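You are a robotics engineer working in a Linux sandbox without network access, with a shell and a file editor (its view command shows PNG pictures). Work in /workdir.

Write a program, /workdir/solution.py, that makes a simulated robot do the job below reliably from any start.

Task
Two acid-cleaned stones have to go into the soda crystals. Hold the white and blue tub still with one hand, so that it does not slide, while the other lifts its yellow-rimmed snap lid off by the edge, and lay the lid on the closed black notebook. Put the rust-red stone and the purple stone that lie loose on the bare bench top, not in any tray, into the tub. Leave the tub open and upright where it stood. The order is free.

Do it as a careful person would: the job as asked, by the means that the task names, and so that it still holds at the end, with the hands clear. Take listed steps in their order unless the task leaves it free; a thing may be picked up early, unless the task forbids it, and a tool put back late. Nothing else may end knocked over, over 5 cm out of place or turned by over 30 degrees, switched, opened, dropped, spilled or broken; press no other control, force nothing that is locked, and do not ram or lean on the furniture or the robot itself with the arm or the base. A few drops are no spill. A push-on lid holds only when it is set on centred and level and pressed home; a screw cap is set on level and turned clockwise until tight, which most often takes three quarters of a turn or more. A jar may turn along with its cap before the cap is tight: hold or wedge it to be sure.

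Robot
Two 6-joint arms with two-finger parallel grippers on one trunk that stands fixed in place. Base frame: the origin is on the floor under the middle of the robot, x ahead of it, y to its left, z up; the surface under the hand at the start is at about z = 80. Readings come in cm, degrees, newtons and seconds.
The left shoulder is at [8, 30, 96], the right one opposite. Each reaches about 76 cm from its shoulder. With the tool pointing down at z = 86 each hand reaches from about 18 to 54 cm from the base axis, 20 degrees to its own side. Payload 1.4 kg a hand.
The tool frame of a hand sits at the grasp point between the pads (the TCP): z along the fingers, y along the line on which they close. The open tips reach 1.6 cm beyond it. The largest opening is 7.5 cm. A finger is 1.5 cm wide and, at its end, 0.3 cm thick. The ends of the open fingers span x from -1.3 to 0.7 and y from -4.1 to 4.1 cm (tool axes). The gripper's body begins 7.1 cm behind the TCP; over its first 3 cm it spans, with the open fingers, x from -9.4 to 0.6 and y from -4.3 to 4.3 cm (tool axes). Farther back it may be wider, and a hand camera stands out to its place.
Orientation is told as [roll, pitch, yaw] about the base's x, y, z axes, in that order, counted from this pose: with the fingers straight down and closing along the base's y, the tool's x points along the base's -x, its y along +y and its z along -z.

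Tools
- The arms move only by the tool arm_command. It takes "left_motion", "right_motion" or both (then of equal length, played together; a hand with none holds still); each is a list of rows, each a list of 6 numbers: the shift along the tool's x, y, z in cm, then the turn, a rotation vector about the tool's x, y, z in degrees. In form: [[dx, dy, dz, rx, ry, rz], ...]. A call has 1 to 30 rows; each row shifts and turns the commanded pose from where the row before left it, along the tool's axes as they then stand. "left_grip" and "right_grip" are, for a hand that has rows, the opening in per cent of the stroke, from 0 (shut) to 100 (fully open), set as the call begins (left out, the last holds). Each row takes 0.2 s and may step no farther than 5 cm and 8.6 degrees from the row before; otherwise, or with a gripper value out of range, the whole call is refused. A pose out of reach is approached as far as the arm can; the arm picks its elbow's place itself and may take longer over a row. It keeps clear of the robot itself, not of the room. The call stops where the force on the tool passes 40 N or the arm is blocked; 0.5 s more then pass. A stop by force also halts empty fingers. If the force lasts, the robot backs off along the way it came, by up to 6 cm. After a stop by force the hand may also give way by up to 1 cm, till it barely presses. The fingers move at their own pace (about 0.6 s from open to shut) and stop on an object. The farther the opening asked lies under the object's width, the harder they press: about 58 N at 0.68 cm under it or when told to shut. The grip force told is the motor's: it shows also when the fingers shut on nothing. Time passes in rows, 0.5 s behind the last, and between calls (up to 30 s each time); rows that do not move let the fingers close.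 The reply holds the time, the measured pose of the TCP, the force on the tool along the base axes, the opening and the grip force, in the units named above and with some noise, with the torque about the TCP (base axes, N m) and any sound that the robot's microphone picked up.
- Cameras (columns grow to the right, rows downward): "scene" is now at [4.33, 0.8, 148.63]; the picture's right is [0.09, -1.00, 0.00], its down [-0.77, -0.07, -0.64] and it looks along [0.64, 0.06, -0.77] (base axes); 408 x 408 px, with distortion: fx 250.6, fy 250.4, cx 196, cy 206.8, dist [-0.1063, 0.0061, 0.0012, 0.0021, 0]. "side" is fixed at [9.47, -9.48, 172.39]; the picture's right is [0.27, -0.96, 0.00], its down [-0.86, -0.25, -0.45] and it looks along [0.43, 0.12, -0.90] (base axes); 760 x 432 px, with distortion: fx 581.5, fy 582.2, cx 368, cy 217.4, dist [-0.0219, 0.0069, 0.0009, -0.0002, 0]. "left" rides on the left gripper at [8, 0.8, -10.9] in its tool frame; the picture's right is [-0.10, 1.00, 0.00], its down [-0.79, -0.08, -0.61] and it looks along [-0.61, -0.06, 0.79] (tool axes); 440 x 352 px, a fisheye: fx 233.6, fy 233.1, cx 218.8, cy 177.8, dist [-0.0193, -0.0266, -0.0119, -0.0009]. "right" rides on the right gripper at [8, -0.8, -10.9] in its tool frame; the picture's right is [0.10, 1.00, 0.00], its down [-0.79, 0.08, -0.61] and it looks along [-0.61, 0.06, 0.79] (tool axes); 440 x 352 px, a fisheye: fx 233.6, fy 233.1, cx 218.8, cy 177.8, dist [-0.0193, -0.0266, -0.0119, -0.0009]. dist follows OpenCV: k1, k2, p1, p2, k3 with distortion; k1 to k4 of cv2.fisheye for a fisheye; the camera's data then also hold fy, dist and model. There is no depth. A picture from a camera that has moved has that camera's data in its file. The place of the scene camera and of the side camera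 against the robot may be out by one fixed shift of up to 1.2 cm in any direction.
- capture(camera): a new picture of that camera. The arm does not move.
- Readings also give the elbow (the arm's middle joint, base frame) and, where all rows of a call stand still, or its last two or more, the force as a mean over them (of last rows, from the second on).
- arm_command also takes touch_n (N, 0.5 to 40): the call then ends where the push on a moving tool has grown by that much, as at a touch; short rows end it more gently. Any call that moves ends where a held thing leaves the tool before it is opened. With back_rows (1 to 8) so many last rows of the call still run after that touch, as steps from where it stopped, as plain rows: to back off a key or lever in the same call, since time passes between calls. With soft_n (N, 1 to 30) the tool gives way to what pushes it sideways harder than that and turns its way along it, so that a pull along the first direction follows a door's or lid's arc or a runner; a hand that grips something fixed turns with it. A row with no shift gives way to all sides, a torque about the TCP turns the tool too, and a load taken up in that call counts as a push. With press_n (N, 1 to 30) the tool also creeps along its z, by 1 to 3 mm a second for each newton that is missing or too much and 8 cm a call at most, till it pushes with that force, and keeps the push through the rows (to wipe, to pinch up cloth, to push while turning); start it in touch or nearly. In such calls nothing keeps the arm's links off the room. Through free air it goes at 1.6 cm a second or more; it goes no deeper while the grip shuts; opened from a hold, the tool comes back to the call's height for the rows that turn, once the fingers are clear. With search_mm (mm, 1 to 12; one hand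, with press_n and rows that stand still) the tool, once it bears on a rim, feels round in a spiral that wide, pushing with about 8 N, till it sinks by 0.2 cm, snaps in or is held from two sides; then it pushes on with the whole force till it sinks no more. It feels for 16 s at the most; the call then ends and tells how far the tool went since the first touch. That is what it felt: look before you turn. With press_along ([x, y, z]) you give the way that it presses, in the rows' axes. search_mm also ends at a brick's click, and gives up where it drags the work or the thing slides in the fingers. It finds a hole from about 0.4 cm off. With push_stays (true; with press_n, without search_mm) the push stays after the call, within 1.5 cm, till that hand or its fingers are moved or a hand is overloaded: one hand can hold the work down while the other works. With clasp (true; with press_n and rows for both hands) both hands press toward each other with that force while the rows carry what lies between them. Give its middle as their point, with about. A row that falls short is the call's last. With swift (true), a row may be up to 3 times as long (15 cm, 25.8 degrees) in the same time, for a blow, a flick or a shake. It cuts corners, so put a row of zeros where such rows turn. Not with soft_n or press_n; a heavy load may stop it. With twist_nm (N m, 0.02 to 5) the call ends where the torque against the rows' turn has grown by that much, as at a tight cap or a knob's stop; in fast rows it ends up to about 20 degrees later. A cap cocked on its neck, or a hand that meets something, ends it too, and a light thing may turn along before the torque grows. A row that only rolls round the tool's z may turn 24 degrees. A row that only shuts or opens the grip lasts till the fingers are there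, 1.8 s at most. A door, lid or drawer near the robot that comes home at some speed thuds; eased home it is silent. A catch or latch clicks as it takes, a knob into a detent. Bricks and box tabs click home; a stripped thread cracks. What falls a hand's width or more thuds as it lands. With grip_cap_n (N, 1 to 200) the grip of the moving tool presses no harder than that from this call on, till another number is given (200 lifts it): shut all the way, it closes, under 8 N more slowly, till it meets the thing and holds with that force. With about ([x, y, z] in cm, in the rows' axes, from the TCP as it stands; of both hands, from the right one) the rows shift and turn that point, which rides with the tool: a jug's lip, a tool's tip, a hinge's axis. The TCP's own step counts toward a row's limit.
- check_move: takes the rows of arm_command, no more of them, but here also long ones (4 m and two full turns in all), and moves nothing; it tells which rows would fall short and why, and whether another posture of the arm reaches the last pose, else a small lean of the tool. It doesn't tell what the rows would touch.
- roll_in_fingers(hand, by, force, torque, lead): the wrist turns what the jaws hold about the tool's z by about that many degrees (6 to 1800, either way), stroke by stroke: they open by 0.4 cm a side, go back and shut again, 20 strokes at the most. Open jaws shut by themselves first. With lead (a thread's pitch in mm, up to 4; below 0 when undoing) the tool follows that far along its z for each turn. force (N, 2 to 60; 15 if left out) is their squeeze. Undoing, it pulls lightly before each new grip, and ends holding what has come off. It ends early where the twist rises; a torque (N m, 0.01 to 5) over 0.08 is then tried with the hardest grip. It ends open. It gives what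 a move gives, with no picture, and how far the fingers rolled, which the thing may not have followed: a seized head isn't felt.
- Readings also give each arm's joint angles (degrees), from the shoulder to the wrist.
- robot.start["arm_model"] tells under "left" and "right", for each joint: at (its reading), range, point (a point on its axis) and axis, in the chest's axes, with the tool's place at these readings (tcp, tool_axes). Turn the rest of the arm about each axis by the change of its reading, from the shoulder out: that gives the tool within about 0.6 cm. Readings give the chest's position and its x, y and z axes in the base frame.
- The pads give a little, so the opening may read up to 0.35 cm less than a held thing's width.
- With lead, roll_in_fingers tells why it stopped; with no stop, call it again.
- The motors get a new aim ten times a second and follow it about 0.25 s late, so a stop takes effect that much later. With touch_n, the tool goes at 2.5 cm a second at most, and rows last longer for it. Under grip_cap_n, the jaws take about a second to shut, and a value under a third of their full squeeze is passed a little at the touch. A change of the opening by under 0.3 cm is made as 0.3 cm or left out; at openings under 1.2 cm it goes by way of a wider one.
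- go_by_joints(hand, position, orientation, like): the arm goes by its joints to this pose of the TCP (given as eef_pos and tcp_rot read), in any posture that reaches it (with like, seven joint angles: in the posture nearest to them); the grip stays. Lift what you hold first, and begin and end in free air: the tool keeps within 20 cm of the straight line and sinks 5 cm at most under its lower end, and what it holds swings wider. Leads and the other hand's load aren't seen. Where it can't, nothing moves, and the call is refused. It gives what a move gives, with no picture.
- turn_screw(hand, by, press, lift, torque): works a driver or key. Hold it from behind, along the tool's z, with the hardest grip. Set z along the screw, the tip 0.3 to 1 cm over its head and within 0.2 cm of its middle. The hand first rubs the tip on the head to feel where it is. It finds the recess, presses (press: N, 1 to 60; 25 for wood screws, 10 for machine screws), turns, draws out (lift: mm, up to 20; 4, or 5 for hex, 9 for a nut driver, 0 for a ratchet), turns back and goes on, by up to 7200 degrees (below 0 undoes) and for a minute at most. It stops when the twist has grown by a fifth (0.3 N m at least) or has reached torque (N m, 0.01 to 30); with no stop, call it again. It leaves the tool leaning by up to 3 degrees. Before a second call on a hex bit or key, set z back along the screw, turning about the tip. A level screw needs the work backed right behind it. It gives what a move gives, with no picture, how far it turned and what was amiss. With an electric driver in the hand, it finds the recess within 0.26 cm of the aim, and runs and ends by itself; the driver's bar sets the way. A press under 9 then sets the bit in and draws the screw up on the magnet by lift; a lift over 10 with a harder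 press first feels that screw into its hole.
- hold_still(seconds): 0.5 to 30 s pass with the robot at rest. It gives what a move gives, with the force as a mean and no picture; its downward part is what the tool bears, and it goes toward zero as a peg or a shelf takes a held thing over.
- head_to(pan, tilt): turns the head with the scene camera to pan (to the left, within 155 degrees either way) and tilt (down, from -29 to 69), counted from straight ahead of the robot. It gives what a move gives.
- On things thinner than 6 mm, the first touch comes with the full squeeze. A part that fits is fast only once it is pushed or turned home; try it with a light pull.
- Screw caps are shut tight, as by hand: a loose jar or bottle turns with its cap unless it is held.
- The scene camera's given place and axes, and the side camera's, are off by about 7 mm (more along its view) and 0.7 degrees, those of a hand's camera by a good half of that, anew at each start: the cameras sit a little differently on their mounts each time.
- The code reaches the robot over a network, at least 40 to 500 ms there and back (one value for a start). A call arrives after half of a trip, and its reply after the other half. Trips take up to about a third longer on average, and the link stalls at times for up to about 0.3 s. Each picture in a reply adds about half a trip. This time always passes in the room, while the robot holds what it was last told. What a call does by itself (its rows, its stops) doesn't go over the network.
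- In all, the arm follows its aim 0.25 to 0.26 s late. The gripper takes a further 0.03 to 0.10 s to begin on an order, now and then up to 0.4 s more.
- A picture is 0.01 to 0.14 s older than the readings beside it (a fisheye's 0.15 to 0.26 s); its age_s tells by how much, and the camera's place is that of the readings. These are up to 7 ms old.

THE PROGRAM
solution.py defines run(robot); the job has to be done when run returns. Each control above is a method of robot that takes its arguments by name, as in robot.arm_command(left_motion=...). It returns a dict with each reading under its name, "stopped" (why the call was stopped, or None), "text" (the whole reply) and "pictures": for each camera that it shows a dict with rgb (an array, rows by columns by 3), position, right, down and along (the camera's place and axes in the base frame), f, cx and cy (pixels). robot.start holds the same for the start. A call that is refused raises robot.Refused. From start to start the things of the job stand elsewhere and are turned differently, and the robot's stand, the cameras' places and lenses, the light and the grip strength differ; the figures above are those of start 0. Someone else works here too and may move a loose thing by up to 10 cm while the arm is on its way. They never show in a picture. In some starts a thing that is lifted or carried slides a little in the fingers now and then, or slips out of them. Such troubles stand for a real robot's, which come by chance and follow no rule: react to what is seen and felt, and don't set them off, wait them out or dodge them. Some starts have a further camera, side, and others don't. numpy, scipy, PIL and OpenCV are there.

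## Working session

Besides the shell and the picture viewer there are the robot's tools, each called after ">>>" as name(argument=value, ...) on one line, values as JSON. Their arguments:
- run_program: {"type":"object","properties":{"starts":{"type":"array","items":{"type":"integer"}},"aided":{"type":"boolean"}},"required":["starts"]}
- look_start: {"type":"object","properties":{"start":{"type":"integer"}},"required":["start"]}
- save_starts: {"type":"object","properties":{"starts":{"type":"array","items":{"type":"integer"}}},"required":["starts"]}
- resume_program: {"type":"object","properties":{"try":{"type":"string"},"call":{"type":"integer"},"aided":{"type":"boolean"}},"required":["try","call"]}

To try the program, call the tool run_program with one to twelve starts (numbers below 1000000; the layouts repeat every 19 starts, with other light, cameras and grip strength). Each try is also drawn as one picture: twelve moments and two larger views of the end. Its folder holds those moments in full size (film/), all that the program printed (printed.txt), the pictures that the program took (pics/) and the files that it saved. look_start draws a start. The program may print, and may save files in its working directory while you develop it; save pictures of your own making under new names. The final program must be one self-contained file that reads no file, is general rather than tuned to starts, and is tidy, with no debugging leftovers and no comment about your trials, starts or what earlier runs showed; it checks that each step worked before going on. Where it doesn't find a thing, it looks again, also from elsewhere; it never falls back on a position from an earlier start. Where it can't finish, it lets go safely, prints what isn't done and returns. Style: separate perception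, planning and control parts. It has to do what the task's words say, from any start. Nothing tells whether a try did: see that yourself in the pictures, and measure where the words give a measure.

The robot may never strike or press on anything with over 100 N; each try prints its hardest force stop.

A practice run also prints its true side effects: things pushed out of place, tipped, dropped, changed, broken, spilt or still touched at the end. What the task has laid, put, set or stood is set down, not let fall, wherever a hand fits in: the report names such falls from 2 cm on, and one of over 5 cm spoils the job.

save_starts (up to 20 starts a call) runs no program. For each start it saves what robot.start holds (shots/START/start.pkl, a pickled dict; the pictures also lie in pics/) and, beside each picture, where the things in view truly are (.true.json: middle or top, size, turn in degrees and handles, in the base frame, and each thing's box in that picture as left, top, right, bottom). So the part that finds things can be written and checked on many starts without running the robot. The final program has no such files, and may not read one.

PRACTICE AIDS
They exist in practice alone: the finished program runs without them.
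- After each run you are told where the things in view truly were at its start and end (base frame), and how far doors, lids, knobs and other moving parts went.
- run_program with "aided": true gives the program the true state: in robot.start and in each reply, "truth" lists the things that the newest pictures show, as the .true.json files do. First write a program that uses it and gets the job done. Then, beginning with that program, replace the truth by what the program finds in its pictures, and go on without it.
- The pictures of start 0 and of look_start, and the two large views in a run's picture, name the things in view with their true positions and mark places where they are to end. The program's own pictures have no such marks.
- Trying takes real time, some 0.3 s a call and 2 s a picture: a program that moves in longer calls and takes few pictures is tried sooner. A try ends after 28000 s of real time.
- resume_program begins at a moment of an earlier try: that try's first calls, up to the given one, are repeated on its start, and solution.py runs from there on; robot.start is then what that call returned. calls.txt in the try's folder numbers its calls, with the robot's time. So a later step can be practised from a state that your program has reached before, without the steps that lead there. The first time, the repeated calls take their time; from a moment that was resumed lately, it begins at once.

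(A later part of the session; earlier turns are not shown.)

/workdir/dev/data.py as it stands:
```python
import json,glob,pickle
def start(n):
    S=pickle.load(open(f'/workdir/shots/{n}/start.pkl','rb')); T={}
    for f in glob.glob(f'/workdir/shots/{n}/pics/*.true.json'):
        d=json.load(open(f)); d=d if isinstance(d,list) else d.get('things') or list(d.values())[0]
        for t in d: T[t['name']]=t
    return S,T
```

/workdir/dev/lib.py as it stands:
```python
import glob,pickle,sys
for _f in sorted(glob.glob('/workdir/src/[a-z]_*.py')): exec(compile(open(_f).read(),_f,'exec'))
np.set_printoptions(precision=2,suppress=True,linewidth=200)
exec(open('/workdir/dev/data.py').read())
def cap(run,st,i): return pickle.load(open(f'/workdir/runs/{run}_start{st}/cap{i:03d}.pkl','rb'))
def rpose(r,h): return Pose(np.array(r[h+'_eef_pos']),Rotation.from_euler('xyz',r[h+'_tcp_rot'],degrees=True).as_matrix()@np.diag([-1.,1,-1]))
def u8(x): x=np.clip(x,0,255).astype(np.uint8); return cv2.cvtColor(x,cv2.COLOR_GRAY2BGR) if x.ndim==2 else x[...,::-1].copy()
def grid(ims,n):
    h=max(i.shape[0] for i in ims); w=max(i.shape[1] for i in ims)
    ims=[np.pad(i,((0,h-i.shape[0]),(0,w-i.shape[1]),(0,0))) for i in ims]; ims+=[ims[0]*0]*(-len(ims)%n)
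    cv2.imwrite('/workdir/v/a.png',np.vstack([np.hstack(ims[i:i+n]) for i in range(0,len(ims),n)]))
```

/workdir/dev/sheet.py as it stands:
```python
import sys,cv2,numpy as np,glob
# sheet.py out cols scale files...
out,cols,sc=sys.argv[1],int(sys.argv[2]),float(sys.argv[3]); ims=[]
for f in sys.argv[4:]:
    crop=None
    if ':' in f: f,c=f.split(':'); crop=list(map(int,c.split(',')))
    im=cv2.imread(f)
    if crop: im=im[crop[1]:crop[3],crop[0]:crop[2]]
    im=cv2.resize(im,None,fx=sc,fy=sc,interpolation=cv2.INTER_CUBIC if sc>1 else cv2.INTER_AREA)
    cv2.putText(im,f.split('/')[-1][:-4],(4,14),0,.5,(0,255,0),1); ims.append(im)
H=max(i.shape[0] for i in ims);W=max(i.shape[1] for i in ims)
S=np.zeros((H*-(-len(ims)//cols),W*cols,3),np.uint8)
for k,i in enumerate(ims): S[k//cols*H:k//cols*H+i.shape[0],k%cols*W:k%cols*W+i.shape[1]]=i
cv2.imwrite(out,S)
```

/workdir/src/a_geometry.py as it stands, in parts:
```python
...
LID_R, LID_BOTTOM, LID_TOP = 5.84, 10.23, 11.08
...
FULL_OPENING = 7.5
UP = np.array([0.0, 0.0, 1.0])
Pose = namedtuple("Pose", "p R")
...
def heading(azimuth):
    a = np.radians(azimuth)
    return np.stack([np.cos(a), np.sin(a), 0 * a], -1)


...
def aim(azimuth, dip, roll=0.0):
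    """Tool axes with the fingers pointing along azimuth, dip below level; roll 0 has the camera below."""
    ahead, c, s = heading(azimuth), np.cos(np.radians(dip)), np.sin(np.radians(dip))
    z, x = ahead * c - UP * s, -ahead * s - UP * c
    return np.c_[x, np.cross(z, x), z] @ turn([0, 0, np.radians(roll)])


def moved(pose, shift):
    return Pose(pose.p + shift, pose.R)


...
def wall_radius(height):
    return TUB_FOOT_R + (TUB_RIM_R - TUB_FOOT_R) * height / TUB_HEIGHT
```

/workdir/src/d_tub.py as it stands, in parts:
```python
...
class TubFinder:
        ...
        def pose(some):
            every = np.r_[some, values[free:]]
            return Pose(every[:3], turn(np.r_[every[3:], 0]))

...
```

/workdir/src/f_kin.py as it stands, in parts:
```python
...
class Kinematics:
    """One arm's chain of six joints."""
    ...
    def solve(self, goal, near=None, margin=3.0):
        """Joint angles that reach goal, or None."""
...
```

View /workdir/v/a.png

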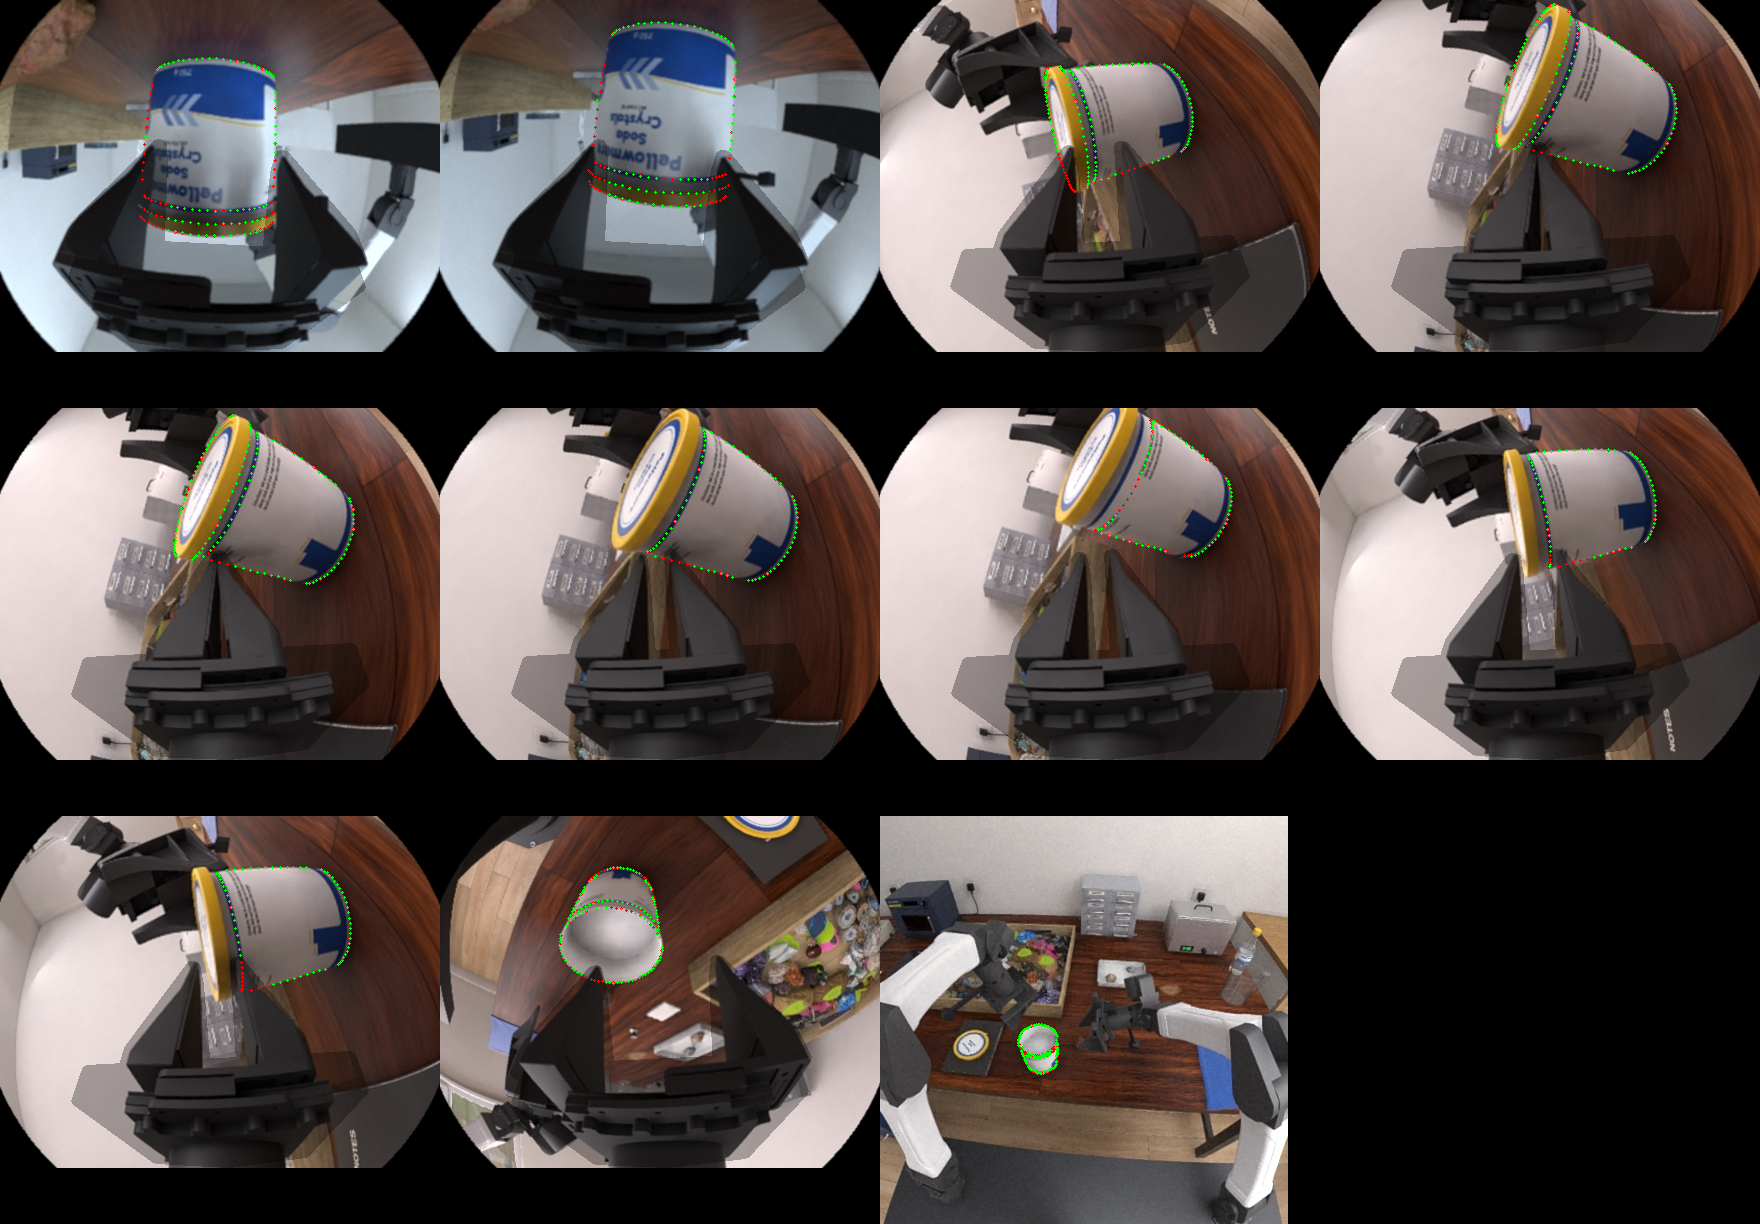

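```bash
cd /workdir && python3 dev/sheet.py v/a.png 3 1.2 runs/028_start0/pics/131_left.png runs/029_start0/pics/137_left.png runs/029_start0/pics/141_left.png runs/029_start0/pics/144_left.png runs/029_start0/pics/149_left.png runs/029_start0/pics/153_left.png; cut -c1-230 runs/029_start0/printed.txt
```

```text
above t=122.8 | l [42.45, 44.8, 94.36] [-59.7, -0.6, 45.0] F[-2.7, -5.2, -0.4] w0.84 g58.0 | r [43.9, 12.05, 90.71] [-10.4, -71.2, 100.7] F[0.6, 0.1, -1.7] w7.5 g0.1  
  truth  ('soda', [44.3, 16.3, 85.4], 0, 27.0) ('lid', [46.6, 40.8, 91.2], 26, 46.0)
low t=125.8 | l [42.4, 44.7, 88.17] [-59.8, -0.4, 44.9] F[0.1, 0.61, 1.38] w0.84 g58.0 | r [43.9, 12.05, 90.71] [-10.4, -71.2, 100.7] F[0.18, -0.08, -1.32] w7.5 g0.1  
  truth  ('soda', [44.3, 16.3, 85.4], 0, 27.0) ('lid', [46.5, 40.7, 85.1], 26, 46.0)
low t=129.0 | l [42.53, 44.57, 86.78] [-61.8, -0.2, 45.5] F[-0.63, 0.44, 3.88] w0.84 g57.7 | r [43.9, 12.05, 90.71] [-10.4, -71.2, 100.7] F[-0.06, -0.18, -1.5] w7.5 g0.1  
  truth  ('soda', [44.3, 16.3, 85.4], 0, 27.0) ('lid', [46.8, 40.5, 84.0], 23, 47.0)
open t=131.4 | l [42.33, 44.61, 85.91] [-60.6, 0.3, 45.4] F[-1.23, -1.12, 2.06] w2.23 g0.1 | r [43.9, 12.05, 90.71] [-10.4, -71.2, 100.7] F[0.2, 0.21, -1.4] w7.5 g0.0  
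  truth  ('soda', [44.3, 16.3, 85.4], 0, 27.0) ('lid', [46.5, 40.6, 83.3], 15, 48.0)
STOP stopped in row 9 (left hand): the force on the tool changed by as much as was asked; the commanded pose now lies on the row's line, as far along as the tool got
touch t=134.6 | l [42.29, 44.55, 83.23] [-60.6, 0.6, 45.4] F[0.7, 1.0, 0.1] w2.23 g0.1 | r [43.93, 12.02, 90.66] [-10.1, -71.2, 100.4] F[0.1, -0.6, -0.9] w7.5 g0.1 stopped in row 9 (left hand): the force on the tool changed by as 
  truth  ('soda', [44.3, 16.3, 85.4], 0, 27.0) ('lid', [46.6, 40.5, 81.9], 2, 49.0)
back t=138.6 | l [40.27, 46.38, 84.24] [-60.5, 0.5, 45.4] F[-2.0, -3.9, 1.4] w2.23 g0.0 | r [43.93, 12.02, 90.66] [-10.1, -71.2, 100.4] F[0.3, 0.6, -0.1] w7.5 g0.0  
  truth  ('soda', [44.3, 16.3, 85.4], 0, 27.0) ('lid', [46.6, 40.3, 81.8], 0, 51.0)
  truth  ('soda', [44.3, 16.3, 85.4], 0, 27.0) ('lid', [46.6, 40.3, 81.8], 0, 51.0)
{'name': 'soda crystals tub', 'centre': [44.3, 16.3, 85.4], 'size': [11.0, 11.0, 10.7], 'yaw': 27.0, 'tilt': 0, 'foot_top_z': [80.0, 90.7]}
```

View /workdir/v/a.png

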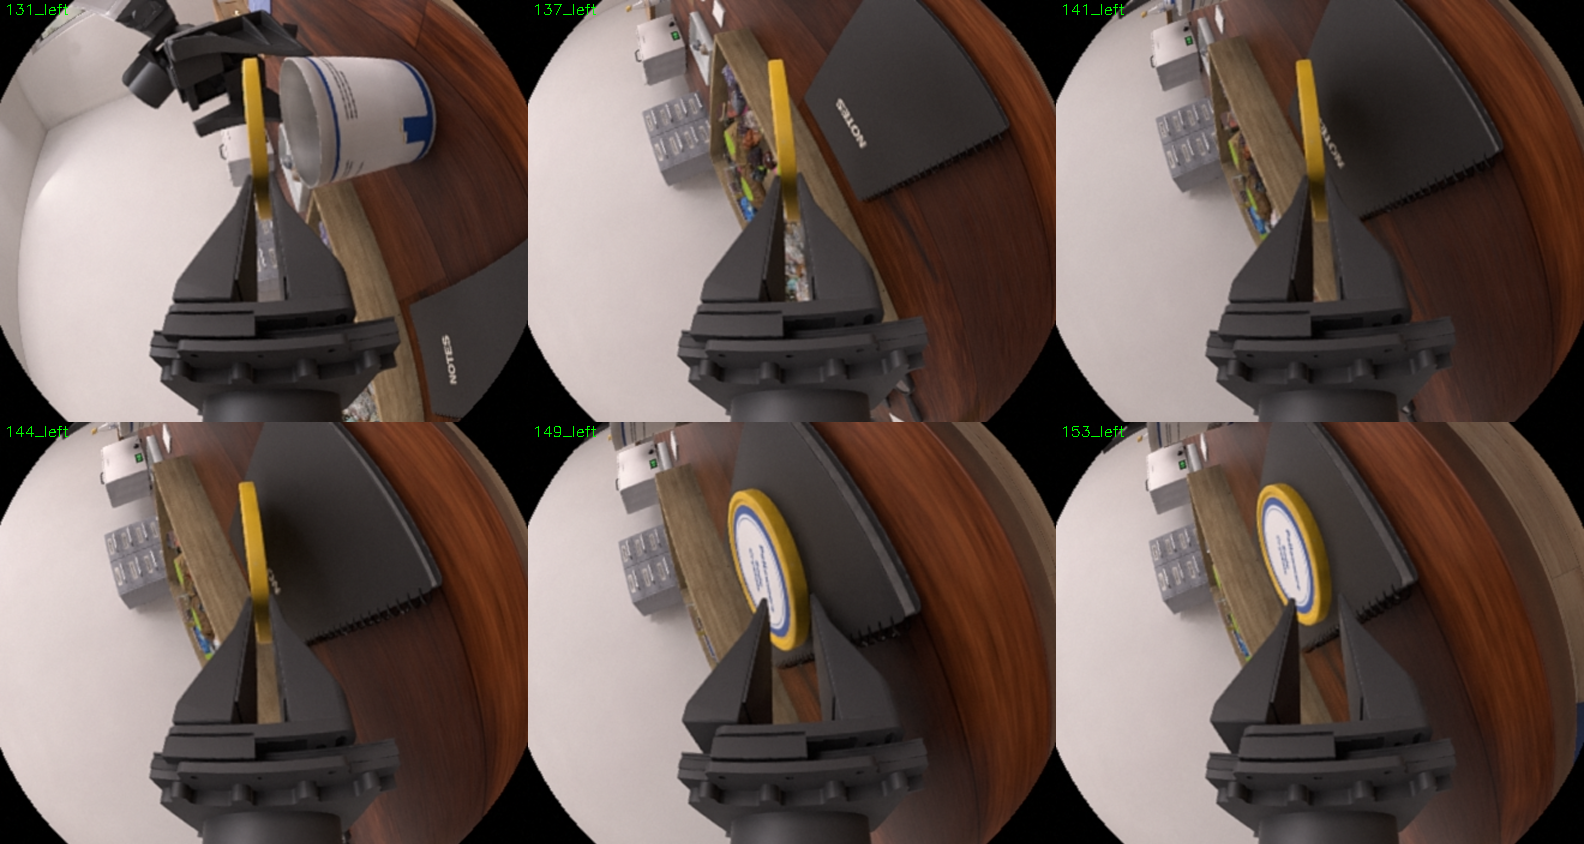

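```bash
cd /workdir && cat > src/g_plan.py <<'E'


# Poses at the tub are given in its own frame: the origin under its middle, z along its axis.

def brace_pose(azimuth, gap=0.0, dip=24.0):
    """The open fingers as a V round the wall, just clear of the lid's skirt."""
    height = LID_BOTTOM - 0.1 - 0.6 * np.tan(np.radians(45 + dip))
    distance = np.sqrt(wall_radius(height) ** 2 - (FULL_OPENING / 2) ** 2) + gap
    R = aim(azimuth, dip)
    return Pose(UP * height - heading(azimuth) * distance - R @ [-0.9, 0, 1.6], R)


def thumb_tip(pose, opening):
    """The corner of the lower fingertip that bears on the wall."""
    return pose.p + pose.R @ [0.7, -np.sign(pose.R[2, 1]) * (opening / 2 + 0.3), 1.6]


def thumb_pose(phi, slant, dip, gap=0.0, height=9.0, lean=7.0):
    """The shut fingers, one above the other, at the wall under the skirt; opening, the upper one leaves the wall by lean."""
    rolled = [aim(phi - 180 + slant, dip, roll) for roll in np.arange(-130, -50, 0.25)]
    R = min(rolled, key=lambda R: abs(np.sign(R[2, 1]) * R[:, 1] @ heading(phi) - np.sin(np.radians(lean))))
    return Pose(heading(phi) * (wall_radius(height) + gap) + UP * height - thumb_tip(Pose(np.zeros(3), R), 0.0), R)


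def pinch_pose(phi, slant, dip, radius, height):
    """The fingers, one above the other, with the middle between their tips at radius and height."""
    R = aim(phi - 180 + slant, dip, -90)
    return Pose(heading(phi) * radius + UP * height - 1.6 * R[:, 2], R)
E
cat > dev/t12.py <<'E'
exec(open('/workdir/dev/lib.py').read())
S,T=start(0); K={h:Kinematics(S['arm_model'][h],np.array(S['chest position'])) for h in('left','right')}
print(K['left'].limits.T)
def ok(h,P,c,m=6): return K[h].solve(moved(P,c),None,m) is not None
print('right: reachable brace az range at dip 24')
for x in (37,44,51,58,64,68):
    s=f'x{x}'
    for y in (-6,2,10,17,24):
        c=np.array([x,y,80.]); az=[a for a in range(40,121,10) if ok('right',brace_pose(a),c)]
        s+=f' | {az[0]}-{az[-1]}' if az else ' | none'
    print(s)
for phi,sl in ((92,30),(92,20),(105,30),(105,10),(110,5),(120,5)):
  print('left min..max dip phi',phi,'slant',sl)
  P={d:thumb_pose(phi,sl,d) for d in range(-8,25,4)}
  for x in (37,44,51,58,64,68):
    s=f'x{x}'
    for y in (-6,2,10,17,24):
        c=np.array([x,y,80.]); az=[d for d in P if ok('left',P[d],c,4)]
        s+=f' | {az[0]:3d}..{az[-1]:2d}' if az else ' |  none  '
    print(s)
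E
python3 dev/t12.py
```

```text
[[-148.  -88.    2.  -88.    2. -118.]
 [ 173.  118.  175.   88.  178.  118.]]
right: reachable brace az range at dip 24
x37 | 40-100 | 40-120 | 40-120 | 40-120 | 40-120
x44 | 40-100 | 40-110 | 40-110 | 40-110 | 40-110
x51 | 40-100 | 40-100 | 40-100 | 40-100 | 40-90
x58 | 40-90 | 40-90 | 40-90 | 40-80 | 40-70
x64 | 40-80 | 40-80 | 40-80 | 40-70 | none
x68 | 40-70 | 40-70 | 40-60 | 40-50 | none
left min..max dip phi 92 slant 30
x37 |  none   |  12..24 |   8..24 |   4..24 |   8..24
x44 |   8..24 |   8..24 |   8..24 |   4..24 |   8..24
x51 |   0..24 |   0..24 |   0..24 |   0..24 |   0..24
x58 |  -8..24 |  -4..24 |  -4..24 |  -4..24 |   0..24
x64 |  -8..24 |  -8..24 |  -8..24 |  -8..24 |  -4..24
x68 |  -8..24 |  -8..24 |  -8..24 |  -8..24 |  -4..16
left min..max dip phi 92 slant 20
x37 |  20..24 |  12..24 |   8..24 |   8..24 |   8..24
x44 |  16..24 |   4..24 |   4..24 |   4..24 |   8..24
x51 |  -4..24 |   0..24 |   0..24 |   0..24 |   8..24
x58 |  -8..24 |  -8..24 |  -4..24 |   0..24 |   8..24
x64 |  -8..24 |  -8..24 |  -8..24 |   0..24 |  none  
x68 |  12..16 |  -4..20 |  -4..12 |   4.. 4 |  none  
left min..max dip phi 105 slant 30
x37 |  none   |  none   |  16..24 |  12..24 |   4..24
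x44 |  none   |  none   |  12..24 |   8..24 |   4..24
x51 |   4.. 8 |   8.. 8 |   8..24 |   4..24 |   4..24
x58 |  -4.. 8 |   0..24 |   0..24 |   0..24 |   0..24
x64 |  -8.. 8 |  -8..24 |  -8..24 |  -8..24 |  -8..24
x68 |  -8.. 8 |  -8..24 |  -8..24 |  -8..24 |  -8..24
left min..max dip phi 105 slant 10
x37 |  24..24 |  12..24 |   8..24 |   8..24 |   8..24
x44 |  20..24 |  12..24 |   8..24 |   4..24 |   8..24
x51 |  16..24 |  12..24 |   8..24 |   4..24 |   8..24
x58 |  -8..24 |  12..24 |   8..24 |   4..24 |   4..24
x64 |  -8..24 |  -8..24 |  -8..24 |   4..24 |   4..24
x68 |  -8..24 |  -8..24 |  -8..24 |  -8..20 |  none  
left min..max dip phi 110 slant 5
x37 |  24..24 |  12..24 |   8..24 |   8..24 |   8..24
x44 |  20..24 |  12..24 |   8..24 |   4..24 |   8..24
x51 |  16..24 |  12..24 |   8..24 |   4..24 |   8..24
x58 |  -8..24 |  12..24 |   8..24 |   4..24 |   8..24
x64 |  -8..24 |  -8..24 |  -8..24 |  -8..24 |   4..24
x68 |  -8..24 |  -8..24 |  -8..24 |  -8..24 |   8.. 8
left min..max dip phi 120 slant 5
x37 |  none   |  24..24 |  16..24 |   8..24 |   8..24
x44 |  none   |  20..24 |  12..24 |   8..24 |   4..24
x51 |  none   |  20..24 |  12..24 |   8..24 |   4..24
x58 |  24..24 |  16..24 |  12..24 |   8..24 |   8..24
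x64 |  -8..24 |  -8..24 |  -8..24 |  -8..24 |   8..24
x68 |  -8..24 |  -8..24 |  -8..24 |  -8..24 |  -8..24
```

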